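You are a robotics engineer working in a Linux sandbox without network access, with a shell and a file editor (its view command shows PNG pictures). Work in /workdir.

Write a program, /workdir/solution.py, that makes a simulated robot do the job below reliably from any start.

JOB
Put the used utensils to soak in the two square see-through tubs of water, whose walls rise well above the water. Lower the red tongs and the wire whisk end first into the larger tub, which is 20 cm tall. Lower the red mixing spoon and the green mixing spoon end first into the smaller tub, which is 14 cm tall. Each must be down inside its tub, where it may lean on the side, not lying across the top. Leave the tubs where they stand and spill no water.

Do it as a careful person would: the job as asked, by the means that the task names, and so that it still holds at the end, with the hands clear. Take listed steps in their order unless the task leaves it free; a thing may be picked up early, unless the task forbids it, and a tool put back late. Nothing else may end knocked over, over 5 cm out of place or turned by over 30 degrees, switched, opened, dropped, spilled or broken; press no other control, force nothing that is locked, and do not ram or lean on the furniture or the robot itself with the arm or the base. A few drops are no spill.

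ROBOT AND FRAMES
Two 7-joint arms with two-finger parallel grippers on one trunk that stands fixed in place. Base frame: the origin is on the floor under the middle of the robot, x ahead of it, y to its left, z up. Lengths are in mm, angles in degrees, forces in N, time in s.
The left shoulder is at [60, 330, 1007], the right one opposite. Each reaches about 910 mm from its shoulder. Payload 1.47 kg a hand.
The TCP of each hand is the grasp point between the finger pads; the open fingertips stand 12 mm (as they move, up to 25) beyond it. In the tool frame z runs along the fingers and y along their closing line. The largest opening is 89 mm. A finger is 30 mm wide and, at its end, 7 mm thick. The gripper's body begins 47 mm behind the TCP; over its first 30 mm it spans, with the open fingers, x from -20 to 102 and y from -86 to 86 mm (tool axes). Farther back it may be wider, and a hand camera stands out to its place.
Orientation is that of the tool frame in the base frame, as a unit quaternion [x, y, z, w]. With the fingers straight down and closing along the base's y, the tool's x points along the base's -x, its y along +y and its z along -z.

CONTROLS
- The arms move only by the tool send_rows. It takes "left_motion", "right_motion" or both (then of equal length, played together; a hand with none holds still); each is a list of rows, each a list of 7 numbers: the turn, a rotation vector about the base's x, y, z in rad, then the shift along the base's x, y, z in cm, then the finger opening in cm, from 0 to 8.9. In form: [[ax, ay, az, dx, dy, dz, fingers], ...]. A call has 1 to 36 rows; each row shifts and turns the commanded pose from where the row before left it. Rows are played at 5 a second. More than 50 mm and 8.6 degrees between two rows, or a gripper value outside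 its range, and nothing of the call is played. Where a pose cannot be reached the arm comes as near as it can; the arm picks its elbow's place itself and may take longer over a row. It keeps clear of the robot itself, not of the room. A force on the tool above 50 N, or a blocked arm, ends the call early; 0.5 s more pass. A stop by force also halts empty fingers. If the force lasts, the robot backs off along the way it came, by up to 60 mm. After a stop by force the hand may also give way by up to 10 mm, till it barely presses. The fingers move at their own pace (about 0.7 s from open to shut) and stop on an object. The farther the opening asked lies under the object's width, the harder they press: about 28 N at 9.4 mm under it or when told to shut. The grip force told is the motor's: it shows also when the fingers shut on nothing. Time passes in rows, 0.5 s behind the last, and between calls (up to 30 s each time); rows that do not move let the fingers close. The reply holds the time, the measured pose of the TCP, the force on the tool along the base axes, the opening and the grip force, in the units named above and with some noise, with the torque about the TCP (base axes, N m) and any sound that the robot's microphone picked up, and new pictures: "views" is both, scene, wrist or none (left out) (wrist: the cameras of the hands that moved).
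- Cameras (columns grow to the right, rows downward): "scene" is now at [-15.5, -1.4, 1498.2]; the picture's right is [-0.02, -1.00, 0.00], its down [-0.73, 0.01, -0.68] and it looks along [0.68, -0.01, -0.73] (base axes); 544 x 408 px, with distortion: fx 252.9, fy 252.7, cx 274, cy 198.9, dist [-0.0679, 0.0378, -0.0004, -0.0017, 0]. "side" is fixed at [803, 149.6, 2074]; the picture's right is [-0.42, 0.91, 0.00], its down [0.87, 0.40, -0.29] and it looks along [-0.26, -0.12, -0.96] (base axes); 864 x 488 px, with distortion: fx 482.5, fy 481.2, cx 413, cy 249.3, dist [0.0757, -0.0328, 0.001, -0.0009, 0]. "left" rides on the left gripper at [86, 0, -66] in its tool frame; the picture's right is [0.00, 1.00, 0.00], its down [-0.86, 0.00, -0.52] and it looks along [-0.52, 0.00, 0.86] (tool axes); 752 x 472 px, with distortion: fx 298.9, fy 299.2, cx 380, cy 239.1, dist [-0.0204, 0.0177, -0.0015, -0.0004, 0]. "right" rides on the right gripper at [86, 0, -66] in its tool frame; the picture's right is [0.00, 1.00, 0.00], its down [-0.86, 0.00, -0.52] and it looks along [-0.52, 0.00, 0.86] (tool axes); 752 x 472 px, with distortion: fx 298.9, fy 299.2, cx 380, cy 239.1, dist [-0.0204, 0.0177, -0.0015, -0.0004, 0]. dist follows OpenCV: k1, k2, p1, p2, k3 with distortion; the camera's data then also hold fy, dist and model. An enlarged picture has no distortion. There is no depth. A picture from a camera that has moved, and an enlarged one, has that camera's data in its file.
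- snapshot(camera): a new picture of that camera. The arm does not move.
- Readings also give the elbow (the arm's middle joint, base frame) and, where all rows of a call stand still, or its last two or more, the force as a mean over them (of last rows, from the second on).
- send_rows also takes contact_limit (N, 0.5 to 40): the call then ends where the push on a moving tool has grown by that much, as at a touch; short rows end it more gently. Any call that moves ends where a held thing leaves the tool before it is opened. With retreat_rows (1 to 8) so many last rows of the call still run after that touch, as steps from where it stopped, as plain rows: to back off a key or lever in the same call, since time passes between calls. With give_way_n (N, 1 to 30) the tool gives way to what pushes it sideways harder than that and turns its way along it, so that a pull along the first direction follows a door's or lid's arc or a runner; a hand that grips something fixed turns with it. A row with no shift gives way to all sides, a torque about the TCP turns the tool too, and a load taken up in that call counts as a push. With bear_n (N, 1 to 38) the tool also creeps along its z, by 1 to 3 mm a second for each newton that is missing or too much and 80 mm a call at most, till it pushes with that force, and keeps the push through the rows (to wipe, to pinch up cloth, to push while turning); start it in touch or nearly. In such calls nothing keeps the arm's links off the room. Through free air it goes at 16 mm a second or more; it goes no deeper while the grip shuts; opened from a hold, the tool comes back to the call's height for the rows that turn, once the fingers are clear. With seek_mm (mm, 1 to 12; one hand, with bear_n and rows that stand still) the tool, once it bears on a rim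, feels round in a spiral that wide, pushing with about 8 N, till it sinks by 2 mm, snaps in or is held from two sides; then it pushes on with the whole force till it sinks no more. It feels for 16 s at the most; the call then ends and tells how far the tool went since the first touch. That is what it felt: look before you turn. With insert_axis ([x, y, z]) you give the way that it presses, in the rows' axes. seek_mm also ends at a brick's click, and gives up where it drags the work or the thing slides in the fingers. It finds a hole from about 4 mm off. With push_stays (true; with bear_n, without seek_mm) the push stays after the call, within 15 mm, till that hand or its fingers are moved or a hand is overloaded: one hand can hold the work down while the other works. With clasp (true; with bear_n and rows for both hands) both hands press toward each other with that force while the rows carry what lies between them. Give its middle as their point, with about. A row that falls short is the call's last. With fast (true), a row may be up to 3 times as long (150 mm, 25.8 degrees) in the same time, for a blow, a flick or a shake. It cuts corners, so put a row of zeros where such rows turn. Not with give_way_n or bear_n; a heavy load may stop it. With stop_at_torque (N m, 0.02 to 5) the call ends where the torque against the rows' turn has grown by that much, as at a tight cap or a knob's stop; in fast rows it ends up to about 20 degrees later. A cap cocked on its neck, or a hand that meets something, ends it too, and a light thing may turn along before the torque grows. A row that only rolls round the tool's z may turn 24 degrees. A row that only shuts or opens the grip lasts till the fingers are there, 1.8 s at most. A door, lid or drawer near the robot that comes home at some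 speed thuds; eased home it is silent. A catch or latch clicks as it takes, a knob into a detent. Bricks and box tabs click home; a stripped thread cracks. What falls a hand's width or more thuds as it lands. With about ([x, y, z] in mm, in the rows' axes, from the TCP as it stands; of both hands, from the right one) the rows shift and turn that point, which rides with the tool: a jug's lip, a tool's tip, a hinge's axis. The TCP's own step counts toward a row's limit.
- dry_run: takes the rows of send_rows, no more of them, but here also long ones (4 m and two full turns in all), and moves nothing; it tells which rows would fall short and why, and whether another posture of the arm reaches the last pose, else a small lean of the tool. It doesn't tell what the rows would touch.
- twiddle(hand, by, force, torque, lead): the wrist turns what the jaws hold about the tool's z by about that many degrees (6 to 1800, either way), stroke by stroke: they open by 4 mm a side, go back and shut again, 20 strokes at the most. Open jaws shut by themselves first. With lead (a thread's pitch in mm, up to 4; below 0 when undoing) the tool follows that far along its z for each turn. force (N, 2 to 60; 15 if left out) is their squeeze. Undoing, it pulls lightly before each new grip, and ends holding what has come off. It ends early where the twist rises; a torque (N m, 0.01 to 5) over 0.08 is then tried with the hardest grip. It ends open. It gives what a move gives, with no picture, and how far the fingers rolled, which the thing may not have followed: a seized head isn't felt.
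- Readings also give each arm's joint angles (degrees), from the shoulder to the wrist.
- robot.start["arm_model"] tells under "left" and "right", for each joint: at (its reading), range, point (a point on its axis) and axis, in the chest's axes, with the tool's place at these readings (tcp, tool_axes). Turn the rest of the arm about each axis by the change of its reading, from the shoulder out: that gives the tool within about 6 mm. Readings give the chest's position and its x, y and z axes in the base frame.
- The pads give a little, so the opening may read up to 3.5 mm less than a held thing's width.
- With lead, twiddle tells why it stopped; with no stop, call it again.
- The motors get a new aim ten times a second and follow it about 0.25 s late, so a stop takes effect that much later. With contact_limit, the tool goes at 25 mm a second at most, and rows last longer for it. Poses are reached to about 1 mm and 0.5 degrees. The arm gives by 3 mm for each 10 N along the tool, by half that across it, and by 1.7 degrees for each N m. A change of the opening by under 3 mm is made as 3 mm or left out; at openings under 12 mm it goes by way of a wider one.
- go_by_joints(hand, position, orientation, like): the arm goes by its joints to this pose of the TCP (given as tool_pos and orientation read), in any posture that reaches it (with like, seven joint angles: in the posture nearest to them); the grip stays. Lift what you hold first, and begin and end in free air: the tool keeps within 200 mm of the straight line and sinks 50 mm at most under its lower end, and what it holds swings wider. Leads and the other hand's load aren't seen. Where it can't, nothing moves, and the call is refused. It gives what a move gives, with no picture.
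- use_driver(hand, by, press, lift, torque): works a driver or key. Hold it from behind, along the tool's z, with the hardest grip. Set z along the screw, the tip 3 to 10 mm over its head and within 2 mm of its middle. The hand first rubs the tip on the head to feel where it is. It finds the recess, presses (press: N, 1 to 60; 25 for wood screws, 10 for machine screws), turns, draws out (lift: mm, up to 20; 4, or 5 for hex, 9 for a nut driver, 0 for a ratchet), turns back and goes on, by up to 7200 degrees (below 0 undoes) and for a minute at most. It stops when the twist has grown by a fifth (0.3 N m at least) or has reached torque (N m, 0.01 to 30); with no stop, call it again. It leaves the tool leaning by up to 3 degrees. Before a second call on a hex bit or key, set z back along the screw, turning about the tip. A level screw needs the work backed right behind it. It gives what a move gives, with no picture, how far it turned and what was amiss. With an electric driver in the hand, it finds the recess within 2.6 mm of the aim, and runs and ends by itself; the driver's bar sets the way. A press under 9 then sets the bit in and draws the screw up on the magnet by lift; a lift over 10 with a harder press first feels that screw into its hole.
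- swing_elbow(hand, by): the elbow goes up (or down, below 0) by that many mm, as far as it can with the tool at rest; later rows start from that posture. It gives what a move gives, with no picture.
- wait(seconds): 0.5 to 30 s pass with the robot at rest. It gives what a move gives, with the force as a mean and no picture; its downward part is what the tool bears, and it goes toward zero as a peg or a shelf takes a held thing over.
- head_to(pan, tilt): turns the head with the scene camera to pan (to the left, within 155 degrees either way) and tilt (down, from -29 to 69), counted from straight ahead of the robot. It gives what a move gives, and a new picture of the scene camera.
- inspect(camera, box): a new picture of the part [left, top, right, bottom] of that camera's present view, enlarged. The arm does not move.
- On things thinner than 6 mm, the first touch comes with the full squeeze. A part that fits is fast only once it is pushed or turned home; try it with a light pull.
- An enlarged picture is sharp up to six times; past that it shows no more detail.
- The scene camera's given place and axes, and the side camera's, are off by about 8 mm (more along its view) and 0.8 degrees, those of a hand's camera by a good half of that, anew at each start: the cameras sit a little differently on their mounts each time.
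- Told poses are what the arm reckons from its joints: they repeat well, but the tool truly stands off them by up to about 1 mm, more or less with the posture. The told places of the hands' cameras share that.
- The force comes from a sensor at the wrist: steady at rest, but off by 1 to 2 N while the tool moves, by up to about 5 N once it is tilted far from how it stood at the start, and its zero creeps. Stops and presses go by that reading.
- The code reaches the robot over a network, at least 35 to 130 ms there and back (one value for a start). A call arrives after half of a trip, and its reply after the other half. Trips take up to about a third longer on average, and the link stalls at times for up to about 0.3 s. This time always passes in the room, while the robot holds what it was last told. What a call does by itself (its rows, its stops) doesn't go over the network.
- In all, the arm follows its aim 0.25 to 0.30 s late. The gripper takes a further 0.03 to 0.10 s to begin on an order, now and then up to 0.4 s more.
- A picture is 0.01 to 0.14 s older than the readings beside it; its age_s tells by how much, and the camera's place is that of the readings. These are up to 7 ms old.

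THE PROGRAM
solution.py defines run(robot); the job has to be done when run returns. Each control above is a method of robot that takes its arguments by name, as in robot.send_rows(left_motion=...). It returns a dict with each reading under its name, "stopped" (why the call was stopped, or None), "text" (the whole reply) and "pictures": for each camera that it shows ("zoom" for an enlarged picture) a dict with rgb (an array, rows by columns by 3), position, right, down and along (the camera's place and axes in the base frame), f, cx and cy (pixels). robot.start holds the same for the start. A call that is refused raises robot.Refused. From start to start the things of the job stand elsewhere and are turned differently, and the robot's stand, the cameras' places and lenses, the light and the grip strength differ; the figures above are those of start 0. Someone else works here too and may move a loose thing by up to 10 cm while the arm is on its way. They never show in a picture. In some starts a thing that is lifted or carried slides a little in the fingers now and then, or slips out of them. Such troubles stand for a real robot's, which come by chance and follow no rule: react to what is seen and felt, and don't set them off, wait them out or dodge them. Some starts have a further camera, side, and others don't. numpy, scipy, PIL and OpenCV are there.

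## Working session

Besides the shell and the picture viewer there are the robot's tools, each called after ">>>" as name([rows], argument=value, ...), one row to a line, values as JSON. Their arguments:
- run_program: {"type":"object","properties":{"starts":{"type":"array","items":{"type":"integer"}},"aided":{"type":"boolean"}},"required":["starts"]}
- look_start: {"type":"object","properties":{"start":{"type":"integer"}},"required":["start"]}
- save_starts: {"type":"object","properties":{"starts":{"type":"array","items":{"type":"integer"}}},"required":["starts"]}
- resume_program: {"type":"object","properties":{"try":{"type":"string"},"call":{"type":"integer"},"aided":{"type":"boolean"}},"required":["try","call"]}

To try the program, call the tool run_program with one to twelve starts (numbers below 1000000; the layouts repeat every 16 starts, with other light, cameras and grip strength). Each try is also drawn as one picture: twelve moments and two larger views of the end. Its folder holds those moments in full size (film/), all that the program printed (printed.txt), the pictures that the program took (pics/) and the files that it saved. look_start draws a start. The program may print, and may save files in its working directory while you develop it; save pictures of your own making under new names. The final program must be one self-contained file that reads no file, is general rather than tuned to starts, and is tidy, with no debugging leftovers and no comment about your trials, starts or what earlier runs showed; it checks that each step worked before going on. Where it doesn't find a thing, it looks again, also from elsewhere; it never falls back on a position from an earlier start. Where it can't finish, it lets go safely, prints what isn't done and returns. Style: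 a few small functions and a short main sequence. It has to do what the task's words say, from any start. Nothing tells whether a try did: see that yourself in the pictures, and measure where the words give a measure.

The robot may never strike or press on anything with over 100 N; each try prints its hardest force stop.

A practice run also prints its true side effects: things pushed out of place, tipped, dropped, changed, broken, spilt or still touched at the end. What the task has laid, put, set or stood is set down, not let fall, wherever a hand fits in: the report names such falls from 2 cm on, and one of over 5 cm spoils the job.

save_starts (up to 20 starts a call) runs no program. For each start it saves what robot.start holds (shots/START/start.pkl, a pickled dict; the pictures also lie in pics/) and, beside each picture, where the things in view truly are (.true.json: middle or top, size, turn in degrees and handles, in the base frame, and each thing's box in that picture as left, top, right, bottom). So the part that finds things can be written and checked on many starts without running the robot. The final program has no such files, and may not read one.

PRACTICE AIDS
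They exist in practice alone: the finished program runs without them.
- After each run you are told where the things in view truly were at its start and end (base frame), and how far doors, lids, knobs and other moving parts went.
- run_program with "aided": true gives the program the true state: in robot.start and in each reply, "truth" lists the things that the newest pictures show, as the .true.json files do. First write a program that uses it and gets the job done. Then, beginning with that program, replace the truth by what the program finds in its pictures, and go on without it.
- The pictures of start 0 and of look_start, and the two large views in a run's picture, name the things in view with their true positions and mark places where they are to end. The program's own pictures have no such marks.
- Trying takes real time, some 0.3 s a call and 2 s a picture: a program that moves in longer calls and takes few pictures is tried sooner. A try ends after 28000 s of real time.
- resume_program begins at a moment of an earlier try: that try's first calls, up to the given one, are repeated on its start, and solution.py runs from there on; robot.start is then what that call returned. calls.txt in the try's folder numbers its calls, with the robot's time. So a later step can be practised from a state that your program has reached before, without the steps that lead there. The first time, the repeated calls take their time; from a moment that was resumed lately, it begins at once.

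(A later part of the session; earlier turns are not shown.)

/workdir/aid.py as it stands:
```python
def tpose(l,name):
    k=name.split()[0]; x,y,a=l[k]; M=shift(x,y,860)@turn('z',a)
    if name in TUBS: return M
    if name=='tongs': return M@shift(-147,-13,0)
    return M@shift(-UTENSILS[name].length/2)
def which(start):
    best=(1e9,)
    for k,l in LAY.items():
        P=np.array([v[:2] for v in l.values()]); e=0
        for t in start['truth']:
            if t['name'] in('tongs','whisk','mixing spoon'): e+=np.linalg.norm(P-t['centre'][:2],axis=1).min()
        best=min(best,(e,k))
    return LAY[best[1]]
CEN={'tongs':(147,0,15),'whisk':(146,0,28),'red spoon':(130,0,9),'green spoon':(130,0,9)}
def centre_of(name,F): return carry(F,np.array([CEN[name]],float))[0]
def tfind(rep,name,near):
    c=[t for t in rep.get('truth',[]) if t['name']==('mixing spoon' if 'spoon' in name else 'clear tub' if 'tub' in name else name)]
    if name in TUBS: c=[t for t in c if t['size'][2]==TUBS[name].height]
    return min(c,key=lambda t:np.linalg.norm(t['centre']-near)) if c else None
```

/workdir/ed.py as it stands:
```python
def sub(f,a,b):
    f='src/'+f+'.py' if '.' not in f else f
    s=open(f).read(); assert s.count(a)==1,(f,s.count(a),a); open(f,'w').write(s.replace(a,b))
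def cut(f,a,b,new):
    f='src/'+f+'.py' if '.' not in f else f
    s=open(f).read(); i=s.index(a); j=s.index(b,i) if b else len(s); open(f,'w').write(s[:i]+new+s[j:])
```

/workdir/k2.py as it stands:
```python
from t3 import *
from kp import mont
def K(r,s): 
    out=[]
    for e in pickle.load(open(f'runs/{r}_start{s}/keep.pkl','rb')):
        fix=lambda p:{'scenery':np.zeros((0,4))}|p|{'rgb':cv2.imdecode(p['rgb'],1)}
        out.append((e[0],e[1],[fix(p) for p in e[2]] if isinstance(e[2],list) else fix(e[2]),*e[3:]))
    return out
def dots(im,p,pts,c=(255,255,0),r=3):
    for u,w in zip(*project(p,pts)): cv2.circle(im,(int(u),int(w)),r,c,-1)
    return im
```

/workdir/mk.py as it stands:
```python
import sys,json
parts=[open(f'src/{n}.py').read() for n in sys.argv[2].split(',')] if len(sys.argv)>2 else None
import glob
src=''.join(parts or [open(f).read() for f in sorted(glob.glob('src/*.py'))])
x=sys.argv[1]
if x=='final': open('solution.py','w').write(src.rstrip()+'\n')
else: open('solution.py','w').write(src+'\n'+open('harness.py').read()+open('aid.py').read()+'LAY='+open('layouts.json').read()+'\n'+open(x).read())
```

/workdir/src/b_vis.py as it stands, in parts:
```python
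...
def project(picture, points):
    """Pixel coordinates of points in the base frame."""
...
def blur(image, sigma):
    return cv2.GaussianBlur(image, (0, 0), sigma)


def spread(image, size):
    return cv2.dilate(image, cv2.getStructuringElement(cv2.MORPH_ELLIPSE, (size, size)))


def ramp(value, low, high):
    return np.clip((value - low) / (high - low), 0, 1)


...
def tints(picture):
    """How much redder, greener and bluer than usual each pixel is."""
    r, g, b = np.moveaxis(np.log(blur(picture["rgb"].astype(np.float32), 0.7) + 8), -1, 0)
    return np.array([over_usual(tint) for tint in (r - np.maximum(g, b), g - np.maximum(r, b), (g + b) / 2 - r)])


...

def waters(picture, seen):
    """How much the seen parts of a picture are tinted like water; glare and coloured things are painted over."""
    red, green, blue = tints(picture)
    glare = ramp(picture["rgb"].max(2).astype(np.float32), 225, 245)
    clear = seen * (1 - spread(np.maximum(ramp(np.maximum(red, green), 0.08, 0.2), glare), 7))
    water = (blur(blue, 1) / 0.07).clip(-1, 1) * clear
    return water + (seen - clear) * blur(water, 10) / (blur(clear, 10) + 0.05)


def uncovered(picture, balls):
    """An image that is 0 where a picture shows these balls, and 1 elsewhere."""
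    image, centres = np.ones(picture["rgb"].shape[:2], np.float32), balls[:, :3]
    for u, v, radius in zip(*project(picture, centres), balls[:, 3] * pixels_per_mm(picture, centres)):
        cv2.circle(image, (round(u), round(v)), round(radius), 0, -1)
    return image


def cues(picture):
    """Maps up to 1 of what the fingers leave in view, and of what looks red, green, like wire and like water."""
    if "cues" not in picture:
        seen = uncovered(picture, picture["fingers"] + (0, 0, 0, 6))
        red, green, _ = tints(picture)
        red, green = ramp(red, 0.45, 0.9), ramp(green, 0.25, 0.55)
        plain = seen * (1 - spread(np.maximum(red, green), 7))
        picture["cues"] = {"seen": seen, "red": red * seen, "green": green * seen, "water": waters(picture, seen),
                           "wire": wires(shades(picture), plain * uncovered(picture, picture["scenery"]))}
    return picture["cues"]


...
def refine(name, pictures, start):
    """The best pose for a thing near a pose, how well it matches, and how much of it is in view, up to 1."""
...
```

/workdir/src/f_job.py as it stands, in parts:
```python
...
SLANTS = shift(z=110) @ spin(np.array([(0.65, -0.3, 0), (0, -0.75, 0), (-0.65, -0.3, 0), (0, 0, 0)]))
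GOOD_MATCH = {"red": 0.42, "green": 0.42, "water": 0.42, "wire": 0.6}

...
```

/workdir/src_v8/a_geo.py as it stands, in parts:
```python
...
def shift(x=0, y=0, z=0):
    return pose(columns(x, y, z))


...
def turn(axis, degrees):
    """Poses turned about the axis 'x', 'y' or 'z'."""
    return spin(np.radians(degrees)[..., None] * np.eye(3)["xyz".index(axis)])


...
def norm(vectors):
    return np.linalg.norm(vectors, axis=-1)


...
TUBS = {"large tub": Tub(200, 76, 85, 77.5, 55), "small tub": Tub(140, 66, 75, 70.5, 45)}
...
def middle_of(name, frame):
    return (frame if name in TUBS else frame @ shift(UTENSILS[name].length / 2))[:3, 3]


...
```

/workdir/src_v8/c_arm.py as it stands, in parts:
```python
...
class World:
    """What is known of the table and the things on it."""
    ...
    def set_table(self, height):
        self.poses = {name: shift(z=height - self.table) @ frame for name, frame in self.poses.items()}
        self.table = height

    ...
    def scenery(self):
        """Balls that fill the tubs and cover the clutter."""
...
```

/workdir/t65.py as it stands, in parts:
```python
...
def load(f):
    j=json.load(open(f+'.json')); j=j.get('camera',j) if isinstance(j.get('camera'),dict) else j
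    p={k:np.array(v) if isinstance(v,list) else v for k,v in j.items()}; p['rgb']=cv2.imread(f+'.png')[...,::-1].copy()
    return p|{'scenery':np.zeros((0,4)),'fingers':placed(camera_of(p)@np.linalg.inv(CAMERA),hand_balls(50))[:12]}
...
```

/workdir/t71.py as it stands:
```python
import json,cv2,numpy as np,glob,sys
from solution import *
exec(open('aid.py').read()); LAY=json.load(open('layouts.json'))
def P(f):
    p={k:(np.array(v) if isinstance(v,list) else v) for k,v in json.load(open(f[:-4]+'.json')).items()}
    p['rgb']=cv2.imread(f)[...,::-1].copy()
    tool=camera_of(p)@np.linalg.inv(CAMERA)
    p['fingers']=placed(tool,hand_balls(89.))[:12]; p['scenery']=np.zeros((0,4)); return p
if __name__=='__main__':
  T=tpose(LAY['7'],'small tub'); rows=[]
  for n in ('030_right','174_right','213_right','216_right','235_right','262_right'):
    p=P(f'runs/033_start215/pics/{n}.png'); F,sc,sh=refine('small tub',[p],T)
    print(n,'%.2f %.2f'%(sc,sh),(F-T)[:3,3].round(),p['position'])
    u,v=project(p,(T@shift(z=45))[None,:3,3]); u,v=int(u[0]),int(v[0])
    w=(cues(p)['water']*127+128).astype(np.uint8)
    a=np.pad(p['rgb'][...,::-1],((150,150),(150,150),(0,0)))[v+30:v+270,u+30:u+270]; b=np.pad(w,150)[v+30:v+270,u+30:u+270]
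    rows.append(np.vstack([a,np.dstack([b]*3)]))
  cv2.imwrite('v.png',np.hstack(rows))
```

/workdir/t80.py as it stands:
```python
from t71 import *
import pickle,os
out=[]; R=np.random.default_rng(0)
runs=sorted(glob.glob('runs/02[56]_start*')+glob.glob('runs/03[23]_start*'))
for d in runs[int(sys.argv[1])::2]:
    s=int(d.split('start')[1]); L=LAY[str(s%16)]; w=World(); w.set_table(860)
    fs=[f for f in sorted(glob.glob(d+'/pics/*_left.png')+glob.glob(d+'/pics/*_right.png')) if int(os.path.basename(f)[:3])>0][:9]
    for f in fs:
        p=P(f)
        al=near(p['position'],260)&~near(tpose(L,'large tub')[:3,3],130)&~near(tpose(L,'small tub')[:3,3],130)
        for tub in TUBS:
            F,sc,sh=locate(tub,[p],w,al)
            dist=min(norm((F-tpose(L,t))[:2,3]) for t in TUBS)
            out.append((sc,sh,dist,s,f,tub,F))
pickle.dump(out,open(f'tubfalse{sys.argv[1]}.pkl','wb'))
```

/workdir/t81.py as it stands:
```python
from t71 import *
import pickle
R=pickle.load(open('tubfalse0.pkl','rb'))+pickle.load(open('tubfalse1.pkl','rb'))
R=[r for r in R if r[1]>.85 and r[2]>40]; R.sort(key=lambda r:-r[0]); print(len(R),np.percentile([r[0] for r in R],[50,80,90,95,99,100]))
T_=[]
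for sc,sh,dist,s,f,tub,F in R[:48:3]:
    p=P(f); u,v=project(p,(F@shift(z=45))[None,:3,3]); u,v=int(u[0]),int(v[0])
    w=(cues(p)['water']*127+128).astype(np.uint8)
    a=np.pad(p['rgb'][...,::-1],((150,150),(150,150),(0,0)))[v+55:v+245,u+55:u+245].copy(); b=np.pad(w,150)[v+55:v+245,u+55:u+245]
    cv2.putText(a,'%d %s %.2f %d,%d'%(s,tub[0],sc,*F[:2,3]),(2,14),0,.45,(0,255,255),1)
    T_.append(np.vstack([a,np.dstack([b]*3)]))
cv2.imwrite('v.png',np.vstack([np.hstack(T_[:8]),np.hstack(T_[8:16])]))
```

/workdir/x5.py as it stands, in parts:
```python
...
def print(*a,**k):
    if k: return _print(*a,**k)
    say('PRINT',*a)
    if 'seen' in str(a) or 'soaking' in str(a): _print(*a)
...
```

View /workdir/v.png

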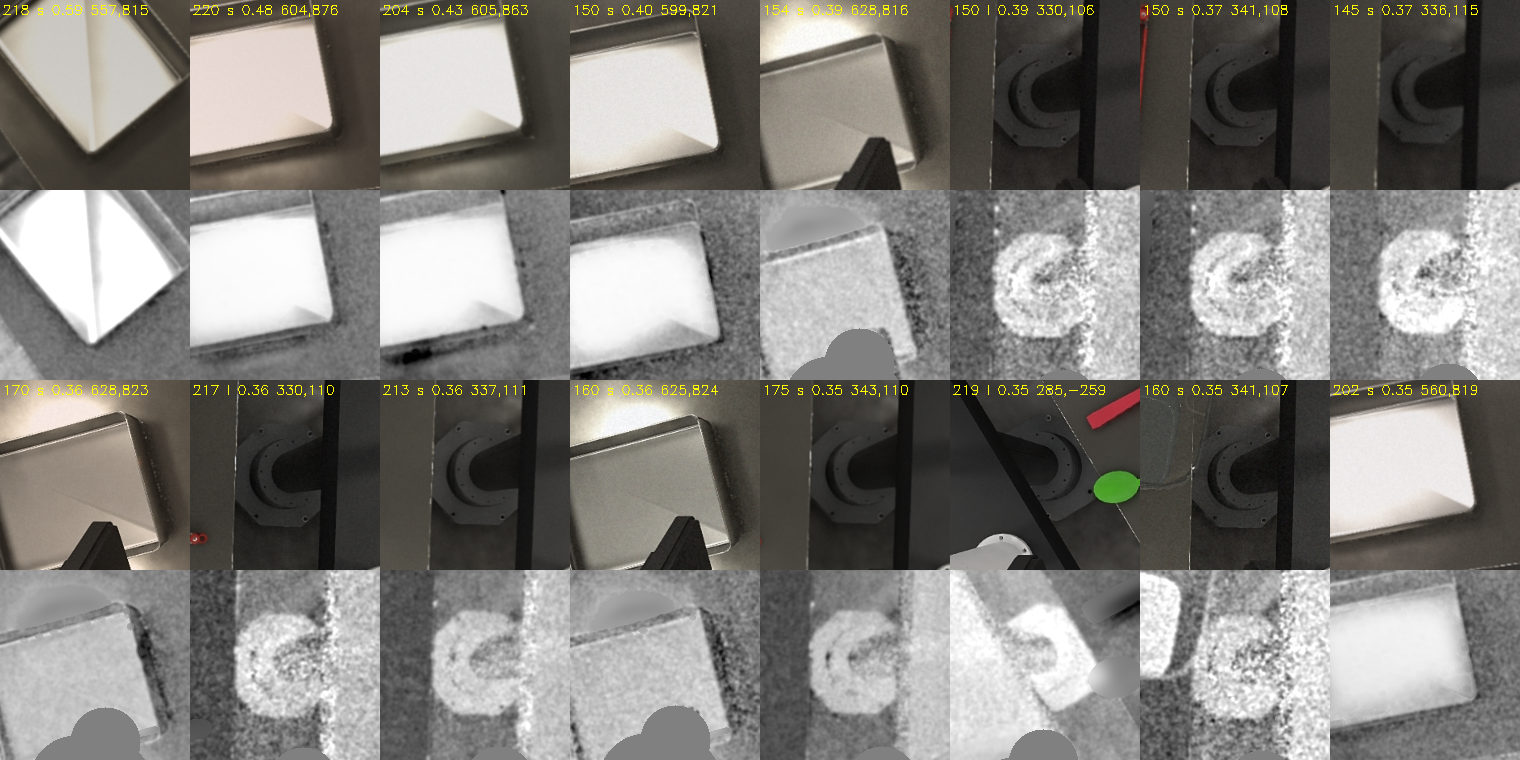

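```bash
cd /workdir && python3 - <<'E'
from ed import *
cut('b_vis','def waters(picture, seen):','def uncovered','''def waters(picture):
    """How much each pixel is tinted like water, but for glare; red and green things are painted over."""
    red, green, blue = tints(picture)
    glare = spread(ramp(picture["rgb"].max(2).astype(np.float32), 205, 235), 7)
    clear = 1 - spread(ramp(np.maximum(red, green), 0.08, 0.2), 7)
    water = (blur(blue, 1) / 0.07).clip(-1, 1) * clear * (1 - glare)
    return water + (1 - clear) * blur(water, 10) / (blur(clear, 10) + 0.05)


''')
sub('b_vis','"water": waters(picture, seen),','"water": waters(picture) * seen,')
sub('f_job','"water": 0.42','"water": 0.5')
E
python3 mk.py final; awk 'length>120{print FILENAME": "FNR}' src/*.py
cat > t82.py <<'E'
from t71 import *
import pickle
D=pickle.load(open('tubpics.pkl','rb')); res=[]
for s,n,tub,f in D[int(sys.argv[1])::2]:
    p=P(f); T=tpose(LAY[str(s%16)],tub); F,sc,sh=refine(tub,[p],T); res.append((sc,norm((F-T)[:3,3]),n,s,tub))
pickle.dump(res,open(f'tubres4_{sys.argv[1]}.pkl','wb'))
E
(python3 t82.py 0; python3 t80.py 0) & (python3 t82.py 1; python3 t80.py 1); wait; python3 t81.py; python3 - <<'E'
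import pickle,numpy as np
R=pickle.load(open('tubres4_0.pkl','rb'))+pickle.load(open('tubres4_1.pkl','rb'))
np.set_printoptions(precision=2,suppress=True,linewidth=200)
print('all',np.percentile([r[0] for r in R],[0,.5,1,5,50]),'empty',np.percentile([r[0] for r in R if r[2]<56],[0,.5,1,5,50]))
F=pickle.load(open('tubfalse0.pkl','rb'))+pickle.load(open('tubfalse1.pkl','rb'))
print(sorted([(round(float(r[0]),2),r[3]) for r in F if r[1]>.85 and r[2]>40])[-8:])
E
```

```text
674 [0.19837266 0.27056283 0.30887837 0.34056474 0.38782079 0.56921955]
all [0.49 0.53 0.54 0.6  0.77] empty [0.67 0.69 0.7  0.75 0.82]
[(0.39, 150), (0.39, 164), (0.39, 166), (0.4, 154), (0.4, 164), (0.42, 166), (0.48, 218), (0.57, 218)]
```

```bash
cd /workdir && (python3 t78.py 0 & python3 t78.py 1; wait) 2>&1 | tail -4; python3 t79.py;  python3 - <<'E'
import pickle,numpy as np
R=pickle.load(open('tubres3_0.pkl','rb'))+pickle.load(open('tubres3_1.pkl','rb'))
np.set_printoptions(precision=2,suppress=True,linewidth=200)
for r in R:
    if max(r['new'][0])>20: print(r['s'],r['s']%16,*[np.array(x).ravel() for x in r['new']])
E
```

```text
old 84 survey err [  5.7   14.12 435.56] single err [  3.44   6.85 119.09]
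   multi L [0.27 0.27 0.31 0.39] margin [-0.02  0.02  0.07  0.14] S [0.36 0.36 0.39 0.46] margin [-0.11 -0.07 -0.01  0.05]
   one L [0.24 0.38 0.68 0.78] margin [-0.06 -0.02  0.24  0.35] S [0.   0.   0.73 0.81] margin [0.   0.   0.26 0.36]
new 84 survey err [  3.06   6.63 436.57] single err [  3.12   6.76 161.38]
   multi L [0.29 0.31 0.34 0.43] margin [-0.    0.04  0.09  0.14] S [0.44 0.44 0.47 0.54] margin [0.05 0.06 0.08 0.11]
   one L [0.25 0.55 0.74 0.81] margin [-0.05 -0.01  0.28  0.36] S [0.   0.   0.77 0.83] margin [0.   0.   0.22 0.27]
130 2 [436.57   6.24] [0.34 0.23 0.4  0.5 ] [0.25 0.25 0.   0.06] [110.14 161.38]
170 10 [20.43  8.91] [0.29 0.3  0.41 0.51] [0.68 0.46 0.63 0.83] [8.9  6.85]
```

```bash
cd /workdir && python3 mk.py final && python3 -c "import solution" && cp -r src src_v9
```

```text
(no output)
```

>>> run_program(starts=[215,224,225,226,227,228,229,230,231,232,233,234], aided=false)

```text
start 215: the program ran to its end; ended at 538 s after 236 calls; force stops 0; side effects: none; picture: runs/034_start215/film.png
truly, at the start (base frame, mm): tongs middle [662.0, 232.0, 875.0], turned -176.0 degrees; whisk middle [715.0, 404.0, 888.0], turned 20.0 degrees; mixing spoon middle [561.0, -275.0, 869.0], turned 1.0 degrees; mixing spoon middle [782.0, -385.0, 869.0], turned 13.0 degrees; clear tub middle [496.0, 91.0, 960.0], turned 3.0 degrees
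truly, at the end (base frame, mm): tongs middle [549.0, 78.0, 1004.0], turned -137.0 degrees; whisk middle [443.0, 142.0, 1005.0], turned -59.0 degrees; mixing spoon middle [585.0, -106.0, 959.0], turned 2.0 degrees; mixing spoon middle [640.0, -86.0, 959.0], turned 166.0 degrees
the handle of the whisk is not where it was
All four utensils are soaking.

start 224: the program ran to its end; ended at 680 s after 338 calls; force stops 0; side effects: none; picture: runs/034_start224/film.png
truly, at the start (base frame, mm): tongs middle [579.0, 345.0, 875.0], turned -99.0 degrees; whisk middle [818.0, 303.0, 888.0], turned -97.0 degrees; mixing spoon middle [614.0, -317.0, 869.0], turned 6.0 degrees; mixing spoon middle [506.0, -435.0, 868.0], turned 12.0 degrees; clear tub middle [516.0, 52.0, 960.0], turned -9.0 degrees
truly, at the end (base frame, mm): tongs middle [576.0, 40.0, 1005.0], turned -129.0 degrees; whisk middle [476.0, 49.0, 992.0], turned -31.0 degrees; mixing spoon middle [823.0, -181.0, 954.0], turned 46.0 degrees; mixing spoon middle [837.0, -130.0, 954.0], turned -112.0 degrees
the handle of the tongs is not where it was
the handle of the red spoon is not where it was
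the right hand did not get there: stopped in row 5 (right hand): the held thing left the tool; the commanded pose is now the measured one
All four utensils are soaking.

start 225: the program ran to its end; ended at 645 s after 283 calls; force stops 0; side effects: none; picture: runs/034_start225/film.png
truly, at the start (base frame, mm): tongs middle [581.0, 178.0, 875.0], turned 109.0 degrees; whisk middle [599.0, 552.0, 888.0], turned -120.0 degrees; mixing spoon middle [671.0, -236.0, 869.0], turned -2.0 degrees; mixing spoon middle [599.0, -388.0, 869.0], turned -23.0 degrees
truly, at the end (base frame, mm): tongs middle [729.0, 83.0, 996.0], turned 11.0 degrees; whisk middle [752.0, 61.0, 982.0], turned 6.0 degrees; mixing spoon middle [515.0, -70.0, 955.0], turned -81.0 degrees; mixing spoon middle [540.0, -78.0, 957.0], turned -78.0 degrees
the fingers missed the tongs
there is no way down into the tub
All four utensils are soaking.

start 226: the program ran to its end; ended at 480 s after 227 calls; force stops 0; side effects: none; picture: runs/034_start226/film.png
truly, at the start (base frame, mm): tongs middle [590.0, 319.0, 875.0], turned -174.0 degrees; whisk middle [654.0, 539.0, 888.0], turned -172.0 degrees; mixing spoon middle [564.0, -190.0, 869.0], turned 174.0 degrees; mixing spoon middle [538.0, -318.0, 869.0], turned -12.0 degrees; clear tub middle [429.0, 148.0, 960.0], turned 179.0 degrees
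truly, at the end (base frame, mm): tongs middle [420.0, 95.0, 1000.0], turned 42.0 degrees; whisk middle [485.0, 135.0, 1009.0], turned 164.0 degrees; mixing spoon middle [671.0, 52.0, 952.0], turned -154.0 degrees; mixing spoon middle [642.0, 68.0, 953.0], turned -59.0 degrees
All four utensils are soaking.

start 227: the program ran to its end; ended at 1117 s after 558 calls; force stops 0; side effects: none; picture: runs/034_start227/film.png
truly, at the start (base frame, mm): tongs middle [811.0, 197.0, 875.0], turned 1.0 degrees; whisk middle [666.0, 436.0, 888.0], turned -74.0 degrees; mixing spoon middle [610.0, -290.0, 869.0], turned 0.0 degrees; mixing spoon middle [635.0, -425.0, 869.0], turned -150.0 degrees; clear tub middle [538.0, 62.0, 960.0], turned 79.0 degrees
truly, at the end (base frame, mm): tongs middle [592.0, 66.0, 999.0], turned 164.0 degrees; whisk middle [517.0, 196.0, 884.0], turned -14.0 degrees; mixing spoon middle [869.0, -218.0, 952.0], turned 106.0 degrees; mixing spoon middle [852.0, -237.0, 962.0], turned 108.0 degrees
the fingers missed the tongs
the left hand did not get there: stopped in row 26 (left hand): the held thing left the tool; the commanded pose is now the measured one
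the left hand did not get there: stopped in row 13 (left hand): the held thing left the tool; the commanded pose is now the measured one
no whisk to be seen on the table
there is no way to take the tongs
the left hand did not get there: stopped in row 10 (left hand): the held thing left the tool; the commanded pose is now the measured one
the right hand did not get there: stopped in row 19 (right hand): the held thing left the tool; the commanded pose is now the measured one
Not seen in their tubs: whisk

start 228: the program ran to its end; ended at 458 s after 211 calls; force stops 0; side effects: none; picture: runs/034_start228/film.png
truly, at the start (base frame, mm): tongs middle [610.0, 260.0, 875.0], turned 13.0 degrees; whisk middle [693.0, 517.0, 888.0], turned 13.0 degrees; mixing spoon middle [466.0, -191.0, 869.0], turned -111.0 degrees; mixing spoon middle [707.0, -387.0, 869.0], turned 29.0 degrees; clear tub middle [546.0, 90.0, 960.0], turned -104.0 degrees
truly, at the end (base frame, mm): tongs middle [590.0, 56.0, 999.0], turned -177.0 degrees; whisk middle [492.0, 53.0, 1004.0], turned 42.0 degrees; mixing spoon middle [691.0, -102.0, 952.0], turned -127.0 degrees; mixing spoon middle [685.0, -145.0, 956.0], turned 75.0 degrees
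All four utensils are soaking.

start 229: the program ran to its end; ended at 471 s after 208 calls; force stops 0; side effects: none; picture: runs/034_start229/film.png
truly, at the start (base frame, mm): tongs middle [671.0, 261.0, 875.0], turned 177.0 degrees; whisk middle [607.0, 464.0, 888.0], turned -81.0 degrees; mixing spoon middle [508.0, -246.0, 868.0], turned 0.0 degrees; mixing spoon middle [728.0, -321.0, 869.0], turned 92.0 degrees; clear tub middle [654.0, 131.0, 960.0], turned 179.0 degrees
truly, at the end (base frame, mm): tongs middle [717.0, 114.0, 1005.0], turned -132.0 degrees; whisk middle [622.0, 90.0, 1009.0], turned 43.0 degrees; mixing spoon middle [560.0, -96.0, 951.0], turned -20.0 degrees; mixing spoon middle [605.0, -94.0, 956.0], turned 170.0 degrees
All four utensils are soaking.

start 230: the program ran to its end; ended at 452 s after 218 calls; force stops 0; side effects: none; picture: runs/034_start230/film.png
truly, at the start (base frame, mm): tongs middle [493.0, 119.0, 875.0], turned 80.0 degrees; whisk middle [806.0, 364.0, 888.0], turned 88.0 degrees; mixing spoon middle [560.0, -290.0, 869.0], turned 0.0 degrees; mixing spoon middle [578.0, -434.0, 869.0], turned 168.0 degrees
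truly, at the end (base frame, mm): tongs middle [696.0, 23.0, 999.0], turned 137.0 degrees; whisk middle [687.0, 121.0, 1006.0], turned -123.0 degrees; mixing spoon middle [774.0, -212.0, 955.0], turned -9.0 degrees; mixing spoon middle [823.0, -239.0, 952.0], turned 161.0 degrees
All four utensils are soaking.

start 231: the program ran to its end; ended at 622 s after 276 calls; force stops 0; side effects: none; picture: runs/034_start231/film.png
truly, at the start (base frame, mm): tongs middle [662.0, 232.0, 875.0], turned -176.0 degrees; whisk middle [715.0, 404.0, 888.0], turned 20.0 degrees; mixing spoon middle [561.0, -275.0, 869.0], turned 1.0 degrees; mixing spoon middle [782.0, -385.0, 869.0], turned 13.0 degrees; clear tub middle [496.0, 91.0, 960.0], turned 3.0 degrees; clear tub middle [611.0, -100.0, 930.0], turned 179.0 degrees
truly, at the end (base frame, mm): tongs middle [459.0, 40.0, 999.0], turned 71.0 degrees; whisk middle [477.0, 121.0, 984.0], turned -40.0 degrees; mixing spoon middle [594.0, -114.0, 952.0], turned 39.0 degrees; tub top [611.0, -100.0, 864.0], turned 179.0 degrees; mixing spoon middle [632.0, -68.0, 957.0], turned -157.0 degrees
the left hand did not get there: stopped in row 19 (left hand): the held thing left the tool; the commanded pose is now the measured one
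All four utensils are soaking.

start 232: the program ran to its end; ended at 521 s after 254 calls; force stops 0; side effects: none; picture: runs/034_start232/film.png
truly, at the start (base frame, mm): tongs middle [663.0, 343.0, 875.0], turned -6.0 degrees; whisk middle [687.0, 481.0, 888.0], turned -161.0 degrees; mixing spoon middle [668.0, -215.0, 869.0], turned -4.0 degrees; mixing spoon middle [664.0, -320.0, 869.0], turned -163.0 degrees; clear tub middle [636.0, 149.0, 960.0], turned 94.0 degrees; clear tub middle [633.0, -49.0, 930.0], turned -80.0 degrees
truly, at the end (base frame, mm): tongs middle [644.0, 200.0, 998.0], turned -81.0 degrees; whisk middle [680.0, 111.0, 1004.0], turned 121.0 degrees; mixing spoon middle [616.0, -38.0, 951.0], turned -34.0 degrees; mixing spoon middle [658.0, -14.0, 962.0], turned -123.0 degrees
the fingers missed the whisk
All four utensils are soaking.

start 233: the program ran to its end; ended at 382 s after 186 calls; force stops 0; side effects: none; picture: runs/034_start233/film.png
truly, at the start (base frame, mm): tongs middle [595.0, 224.0, 875.0], turned 0.0 degrees; whisk middle [712.0, 333.0, 888.0], turned -10.0 degrees; mixing spoon middle [736.0, -248.0, 869.0], turned 91.0 degrees; mixing spoon middle [592.0, -453.0, 869.0], turned 18.0 degrees; clear tub middle [596.0, 83.0, 960.0], turned 163.0 degrees; clear tub middle [565.0, -156.0, 930.0], turned -98.0 degrees
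truly, at the end (base frame, mm): tongs middle [604.0, 25.0, 998.0], turned 64.0 degrees; whisk middle [636.0, 127.0, 1002.0], turned -102.0 degrees; mixing spoon middle [593.0, -154.0, 958.0], turned 154.0 degrees; mixing spoon middle [582.0, -183.0, 958.0], turned 94.0 degrees
All four utensils are soaking.

start 234: the program ran to its end; ended at 435 s after 212 calls; force stops 0; side effects: none; picture: runs/034_start234/film.png
truly, at the start (base frame, mm): tongs middle [652.0, 233.0, 875.0], turned 3.0 degrees; whisk middle [653.0, 533.0, 888.0], turned 36.0 degrees; mixing spoon middle [512.0, -344.0, 869.0], turned 174.0 degrees; mixing spoon middle [533.0, -474.0, 869.0], turned -3.0 degrees; clear tub middle [478.0, 78.0, 960.0], turned -82.0 degrees
truly, at the end (base frame, mm): tongs middle [432.0, 27.0, 999.0], turned 4.0 degrees; whisk middle [521.0, 139.0, 1004.0], turned -124.0 degrees; mixing spoon middle [596.0, -190.0, 951.0], turned -158.0 degrees; mixing spoon middle [595.0, -235.0, 961.0], turned 64.0 degrees
All four utensils are soaking.
```

View /workdir/runs/034_start227/film.png

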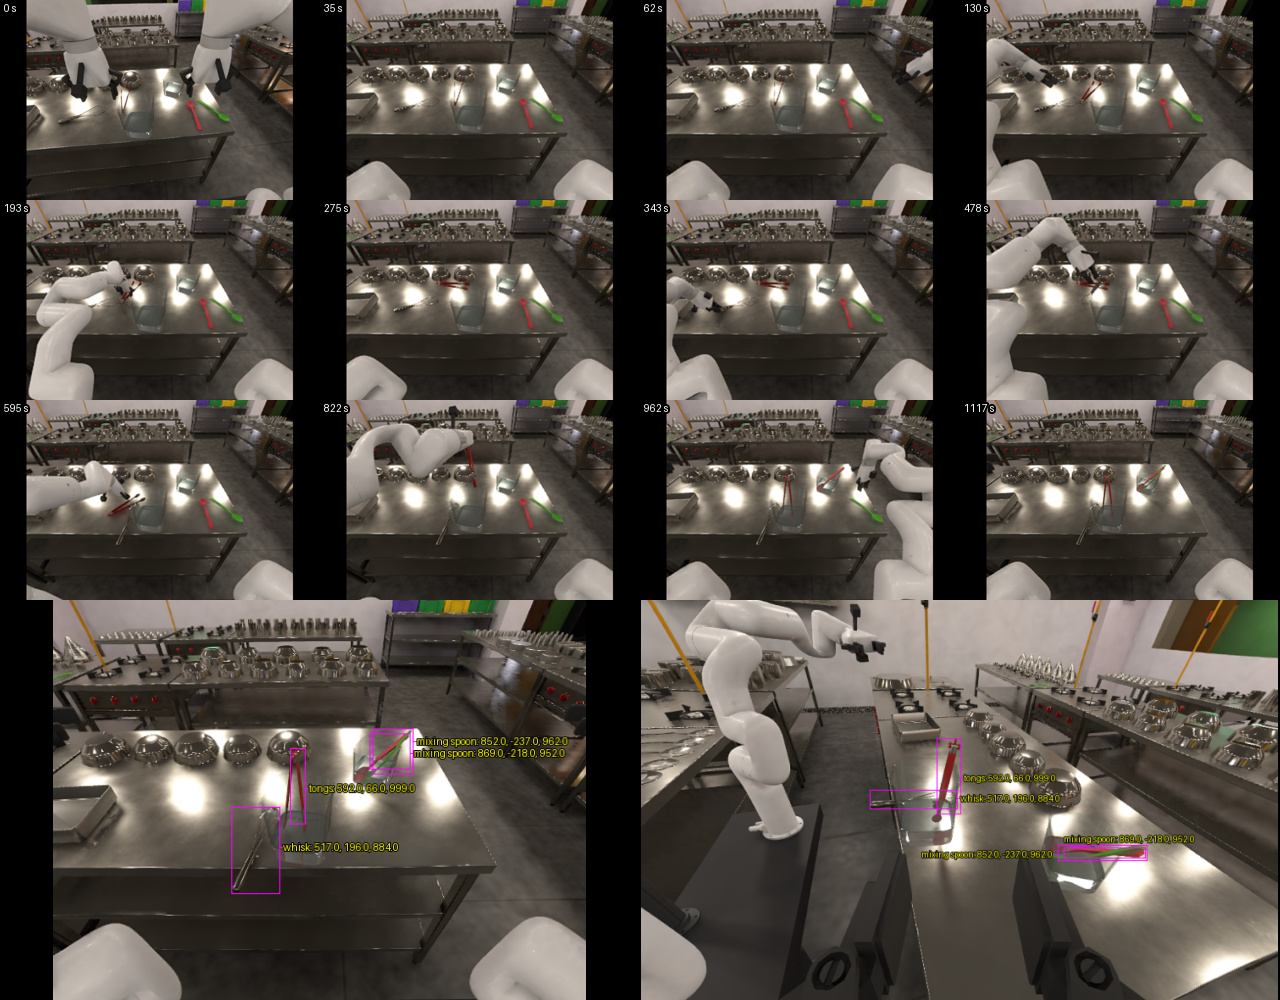

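```bash
cd /workdir; ls runs/034_start227/pics | grep png | sed 's/.png//; s/_left/L/; s/_right/R/; s/_zoom/z/' | tr '\n' ' '; grep -n "stop\|left the" runs/034_start227/calls.txt | head -20; python3 -c "
import json; print(json.load(open('layouts.json'))[str(227%16)])"
```

```text
000L 000R 000_scene 000_side 001_scene 007L 009L 012L 014L 018R 021R 025R 029L 034R 039L 042L 045R 048R 052L 054L 057L 059z 061z 071L 080L 083L 086L 090z 092z 101L 112L 115L 117L 119z 121z 132L 141z 142z 144L 147L 149L 151L 153L 157R 160R 162R 167L 170L 172L 175z 177z 186L 197z 198z 201L 203L 205L 207L 209L 211L 215R 217R 219R 222L 225L 229L 232L 235L 238L 241L 245R 247R 250R 254L 258L 261L 264L 273L 278L 281z 282z 300L 304L 309z 311z 320L 334L 337L 340z 342z 352L 362z 363z 366L 369L 372L 375L 378L 381R 383R 385R 390L 392L 394L 399z 400z 417L 419L 421L 423z 424z 434L 438z 439z 445z 446z 448z 449z 453z 454z 463z 464z 467R 470R 475R 479z 480z 488R 492z 493z 496z 497z 500z 501z 509z 510z 513R 517R 521z 522z 531R 538z 539z 542R 545R 549R 553z 555z 563R 575R 578R 582z 583z 591R 594z 595z 598z 599z 607z 608z {'green': [635.0, -425.0, -150.0], 'red': [610.0, -290.0, 0.0], 'tongs': [811.0, 196.0, 1.0], 'whisk': [666.0, 436.0, -74.0], 'small': [863.0, -199.0, 61.0], 'large': [538.0, 62.0, 79.0]}
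```

```bash
cd /workdir && cat > t83.py <<'E'
from t71 import *
import os
L=LAY['3']; w=World(); w.set_table(860)
for t in TUBS: w.poses[t]=tpose(L,t)
W=shift(517,196,860)@turn('z',-14)@shift(-146)
T_=[]
for f in sorted(glob.glob('runs/034_start227/pics/*_left.png')):
    n=int(os.path.basename(f)[:3])
    if not 200<n<270: continue
    p=P(f); p['scenery']=w.scenery(); F,sc,sh=refine('whisk',[p],W)
    print(n,p['position'].round(),'%.2f %.2f'%(sc,sh),middle_of('whisk',F).round())
    if sh>.5:
        u,v=project(p,middle_of('whisk',F)[None]); u,v=int(u[0]),int(v[0])
        wi=(cues(p)['wire']*255).astype(np.uint8)
        a=np.pad(p['rgb'][...,::-1],((150,150),(150,150),(0,0)))[v:v+300,u:u+300].copy(); b=np.pad(wi,150)[v:v+300,u:u+300]
        cv2.putText(a,'%d %.2f'%(n,sc),(2,14),0,.5,(0,255,255),1); T_.append(np.vstack([a,np.dstack([b]*3)]))
T_+= [T_[0]*0]*12
cv2.imwrite('v.png',np.vstack([np.hstack(T_[:5]),np.hstack(T_[5:10])]))
E
python3 t83.py
```

```text
201 [ 832.  259. 1241.] 0.46 0.55 [508. 211. 860.]
203 [ 636.  465. 1258.] -0.22 0.66 [524. 212. 860.]
205 [ 430.  718. 1272.] -0.01 0.58 [519. 217. 860.]
207 [ 617.  620. 1278.] 0.00 1.00 [491. 232. 860.]
209 [ 668.  368. 1264.] -0.01 0.97 [551. 131. 860.]
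211 [ 509.  167. 1265.] -0.03 1.00 [525. 207. 860.]
222 [ 448.  512. 1269.] -0.04 0.43 [518. 218. 860.]
225 [ 652.  195. 1262.] -0.03 0.86 [524. 179. 860.]
229 [ 435.  713. 1258.] -0.02 0.22 [520. 221. 860.]
232 [ 435.  723. 1251.] -0.00 0.38 [521. 227. 860.]
235 [ 608.  602. 1272.] -0.00 1.00 [489. 218. 860.]
238 [ 659.  362. 1243.] -0.09 0.92 [482. 208. 860.]
241 [ 530.  171. 1260.] -0.06 1.00 [512. 177. 860.]
254 [ 665.  824. 1241.] 0.00 0.00 [517. 196. 860.]
258 [ 418.  637. 1259.] 0.00 0.00 [517. 186. 860.]
261 [ 424.  461. 1262.] -0.17 0.34 [520. 183. 860.]
264 [ 498.   69. 1254.] 0.00 0.92 [516. 191. 860.]Traceback (most recent call last):
  File "/workdir/t83.py", line 18, in <module>
    cv2.imwrite('v.png',np.vstack([np.hstack(T_[:5]),np.hstack(T_[5:10])]))
                                   ~~~~~~~~~^^^^^^^^
    return _nx.concatenate(arrs, 1, dtype=dtype, casting=casting)
           ~~~~~~~~~~~~~~~^^^^^^^^^^^^^^^^^^^^^^^^^^^^^^^^^^^^^^^
ValueError: all the input array dimensions except for the concatenation axis must match exactly, but along dimension 0, the array at index 0 has size 586 and the array at index 1 has size 600
```

View /workdir/v.png

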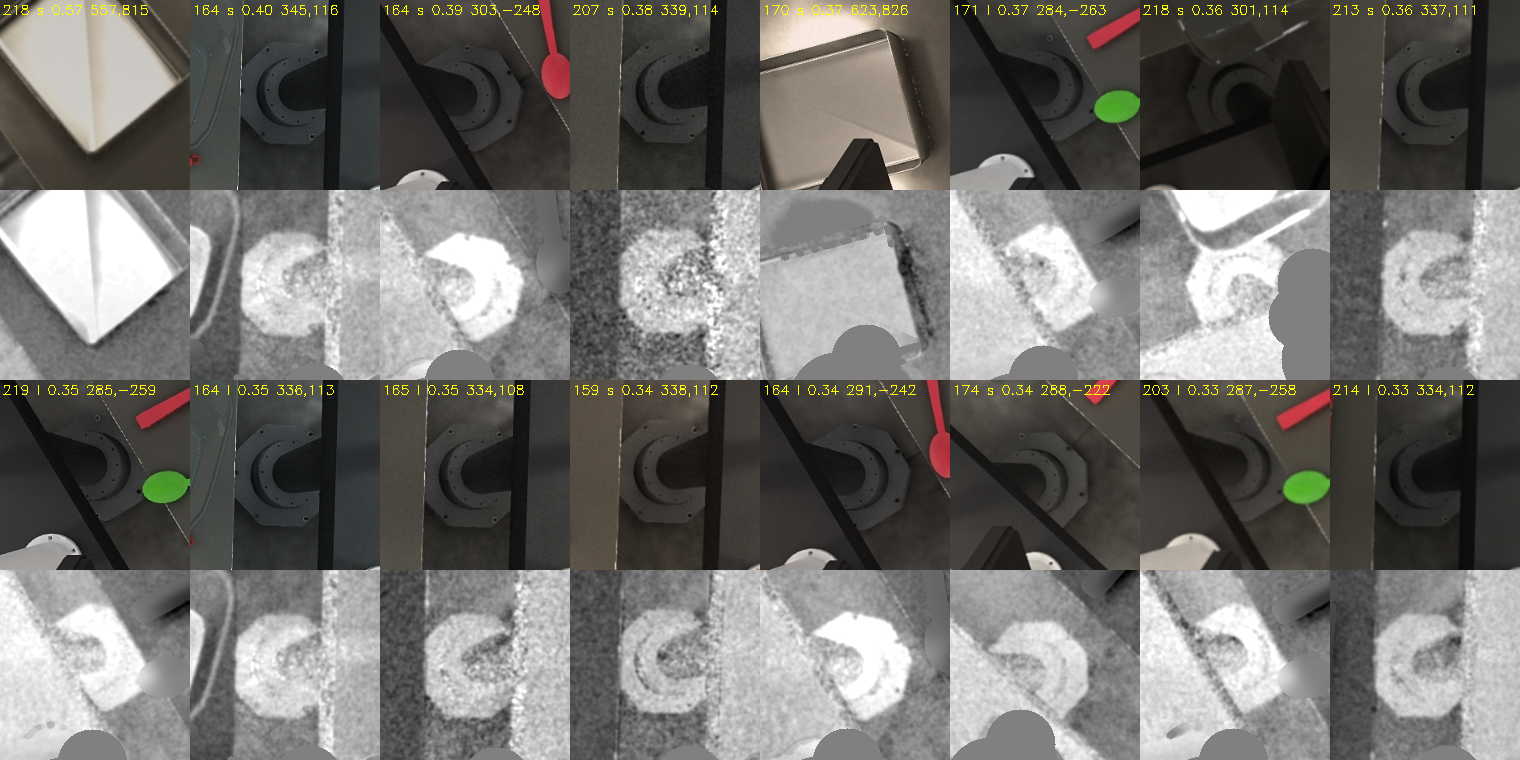

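```bash
cd /workdir && python3 - <<'E'
import cv2,numpy as np
def L(n):
    i=cv2.resize(cv2.imread(f'runs/034_start227/pics/{n}.png'),(540,340)); cv2.putText(i,n,(2,16),0,.6,(0,255,255),2); return i
N=['197_zoom','198_zoom','201_left','209_left','211_left','225_left','241_left','273_left','304_left']
cv2.imwrite('v.png',np.vstack([np.hstack([L(n) for n in N[k:k+3]]) for k in (0,3,6)]))
E
```

```text
(no output)
```

View /workdir/v.png

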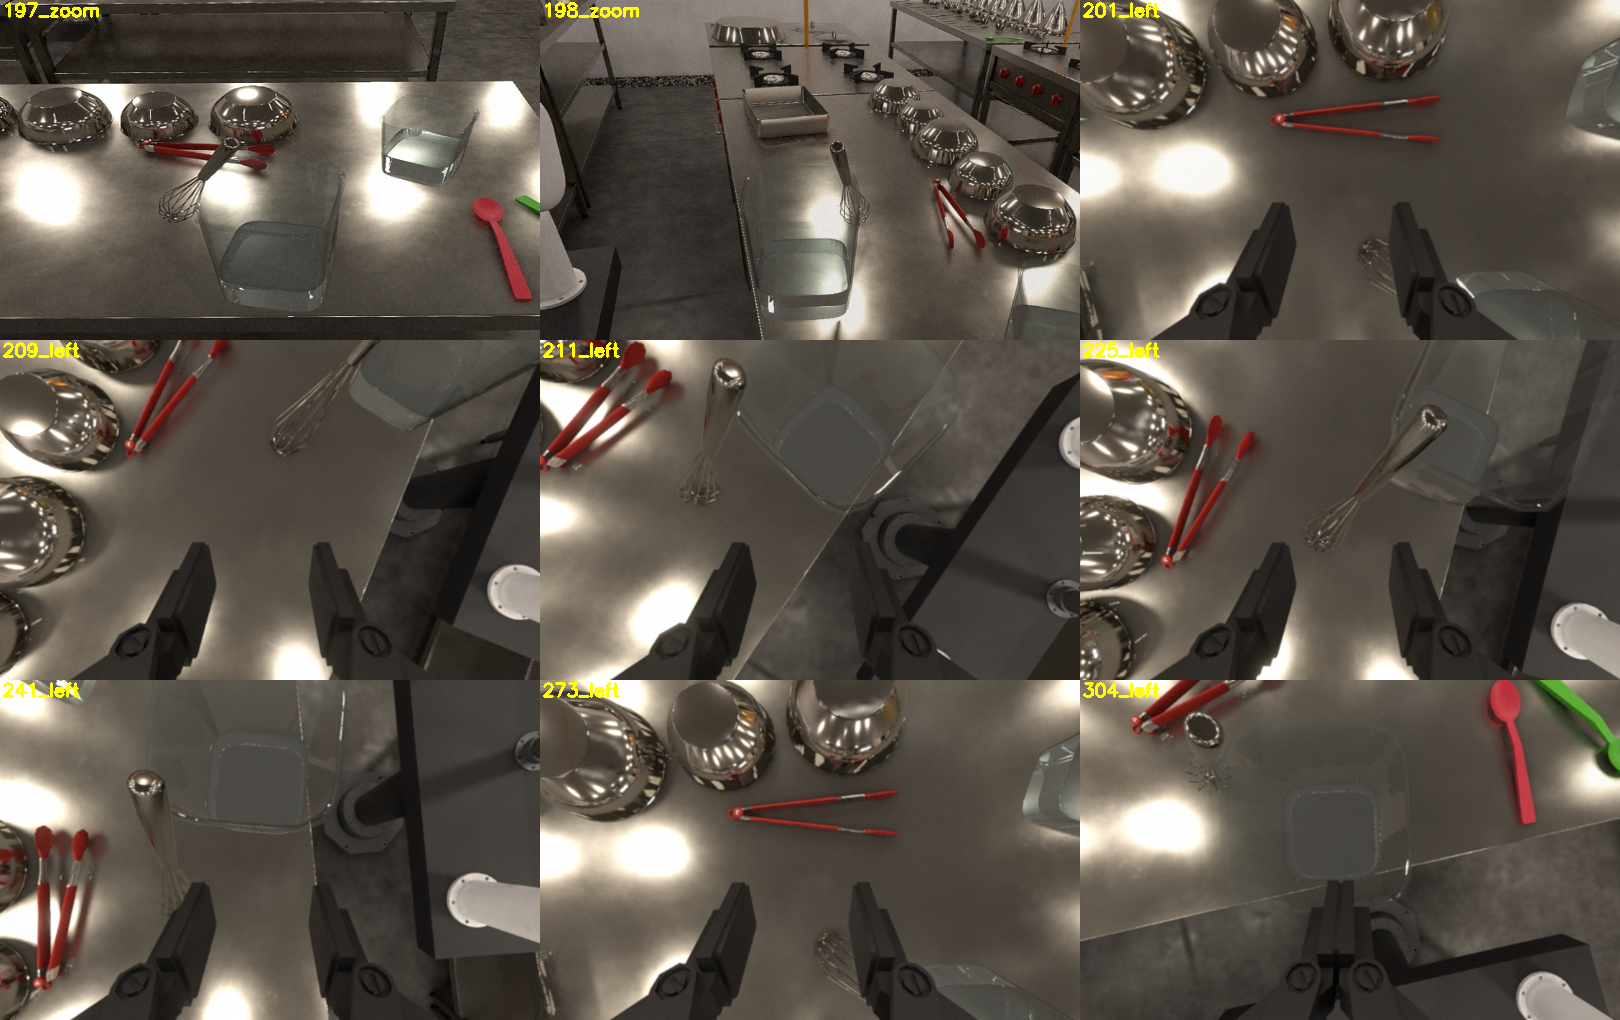

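```bash
cd /workdir && ls runs/031_start177 runs/027_start165 runs/028_start165; cat t63.py; sed -n 80,120p x5.py; cat x6.py | tail -50
```

```text
runs/027_start165:
calls.txt
dbg.txt
film
film.png
keep.pkl
log.pkl
pics
printed.txt
solution.py

runs/028_start165:
calls.txt
dbg.txt
film
film.png
keep.pkl
log.pkl
pics
printed.txt
solution.py

runs/031_start177:
calls.txt
dbg.txt
film
film.png
keep.pkl
log.pkl
pics
printed.txt
solution.py
from k2 import *
import sys
r,s=sys.argv[1:3]; A=[e for e in K(r,s) if e[0]=='aloft']; ims=[]
for i in map(int,sys.argv[3:]):
    e=A[i]
    for p in e[2]: ims.append(dots(p['rgb'].copy(),p,placed(e[3],balls_of(e[1]))[:,:3],r=2))
mont(ims,'v.png',4,400)
    except Exception:
        say(_tb.format_exc()); _print('CRASH',_tb.format_exc()[-300:])
    say('CPU %.0f wall %.0f'%(_t.process_time(),_t.time()-t0)); robot.save(); _pk.dump(KEEP,open('keep.pkl','wb'))
_print=print
def print(*a,**k):
    if k: return _print(*a,**k)
    say('PRINT',*a)
    if 'seen' in str(a) or 'soaking' in str(a): _print(*a)
_run=run
def run(robot):
    global LY; t0=_t.time()
    np.set_printoptions(suppress=True,precision=0,linewidth=200); robot=Spy(robot)
    if 'left' not in robot.start.get('pictures',{}):
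        robot.start['pictures']={c:robot.snapshot(camera=c)['pictures'][c] for c in ('left','right')}
        JOB.update(RESUMED)
    elif 'truth' in robot.start: LY=which(robot.start)
    try: _run(robot)
    except Exception:
        say(_tb.format_exc()); _print('CRASH',_tb.format_exc()[-300:])
    say('CPU %.0f wall %.0f'%(_t.process_time(),_t.time()-t0)); robot.save(); _pk.dump(KEEP,open('keep.pkl','wb'))

import os as _os
_G=np.random.default_rng(int.from_bytes(_os.urandom(4),'big')); DROPS={'tongs':1,'whisk':1,'red spoon':2,'green spoon':2}; CUT=[0]
_pi=pinch; _lo=lower
def pinch(plan):
    plan=_pi(plan); n=guises(plan.name)[0]; CUT[0]=0
    if plan.act=='soak' and DROPS[n]>0:
        DROPS[n]-=1; CUT[0]=1; w=plan.arm.world; P=plan.path; tub=UTENSILS[n].tub; T=w.poses[tub]
        P=blend(P[:-1],P[1:],4).reshape(-1,4,4); H=(P@head_of(n))[:,:3,3]
        if _G.random()<LEAN:
            Fs=[]
            for _ in range(400):
                a=_G.uniform(0,360); d=_G.uniform(45,130); lean=np.degrees(np.arctan2(d-14,TUBS[tub].height-25))-4
                a=_G.choice([0,90,180,270])+_G.normal(0,8)
                F=T@turn('z',a)@shift(TUBS[tub].rim+d,_G.uniform(-30,30),34 if n!='whisk' else 38)@turn('y',90-lean)@turn('x',_G.choice([0,180]))@np.linalg.inv(head_of(n))
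                if w.room(placed(F,balls_of(n)),[plan.name,plan.arm.side]).min()>0 and w.overhang(F)<0: Fs.append(F)
            if Fs:
                Fs=np.array(Fs); top=plan.path[-1]
                path=np.concatenate([blend(top[None].repeat(len(Fs),0),shift(z=TUBS[tub].height+40)@Fs,5),blend(shift(z=TUBS[tub].height+40)@Fs,Fs,5)],1)
                j=sweep(plan.arm,plan.arm.joints,(plan.path@plan.hold)[None],plan.opening,plan.name)[0][0]
                c=sweep(plan.arm,j,np.concatenate([path@plan.hold,retreats(Fs@plan.hold)],1),plan.opening,plan.name)[1]
                if np.isfinite(c.min()):
                    CUT[0]=2; F=Fs[c.argmin()]; say('TESTLEAN',n,middle_of(n,F),F[:3,0]*100); return plan._replace(path=np.concatenate([plan.path,path[c.argmin()]]))
        rows=np.r_[0,np.maximum(norm(np.diff(H,axis=0)),280*norm(twist(P[:-1],P[1:])))]*(P[:,2,0]<-.6)*(H[:,1]>-330)
        i=_G.choice(len(P),p=rows/rows.sum()); say('TESTDROP',n,'head',H[i]-(0,0,860),'tubdist %.0f'%norm(H[i,:2]-T[:2,3]))
        return plan._replace(path=np.concatenate([plan.path[:i//4+1],P[i:i+1]]))
    return plan
def lower(plan,watch):
    if not CUT[0]: return _lo(plan,watch)
    plan.arm.fingers(plan.opening)
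    if CUT[0]==2: plan.arm.follow(retreats(plan.arm.at))
    raise Trouble('testdrop')
LEAN=0.5
```

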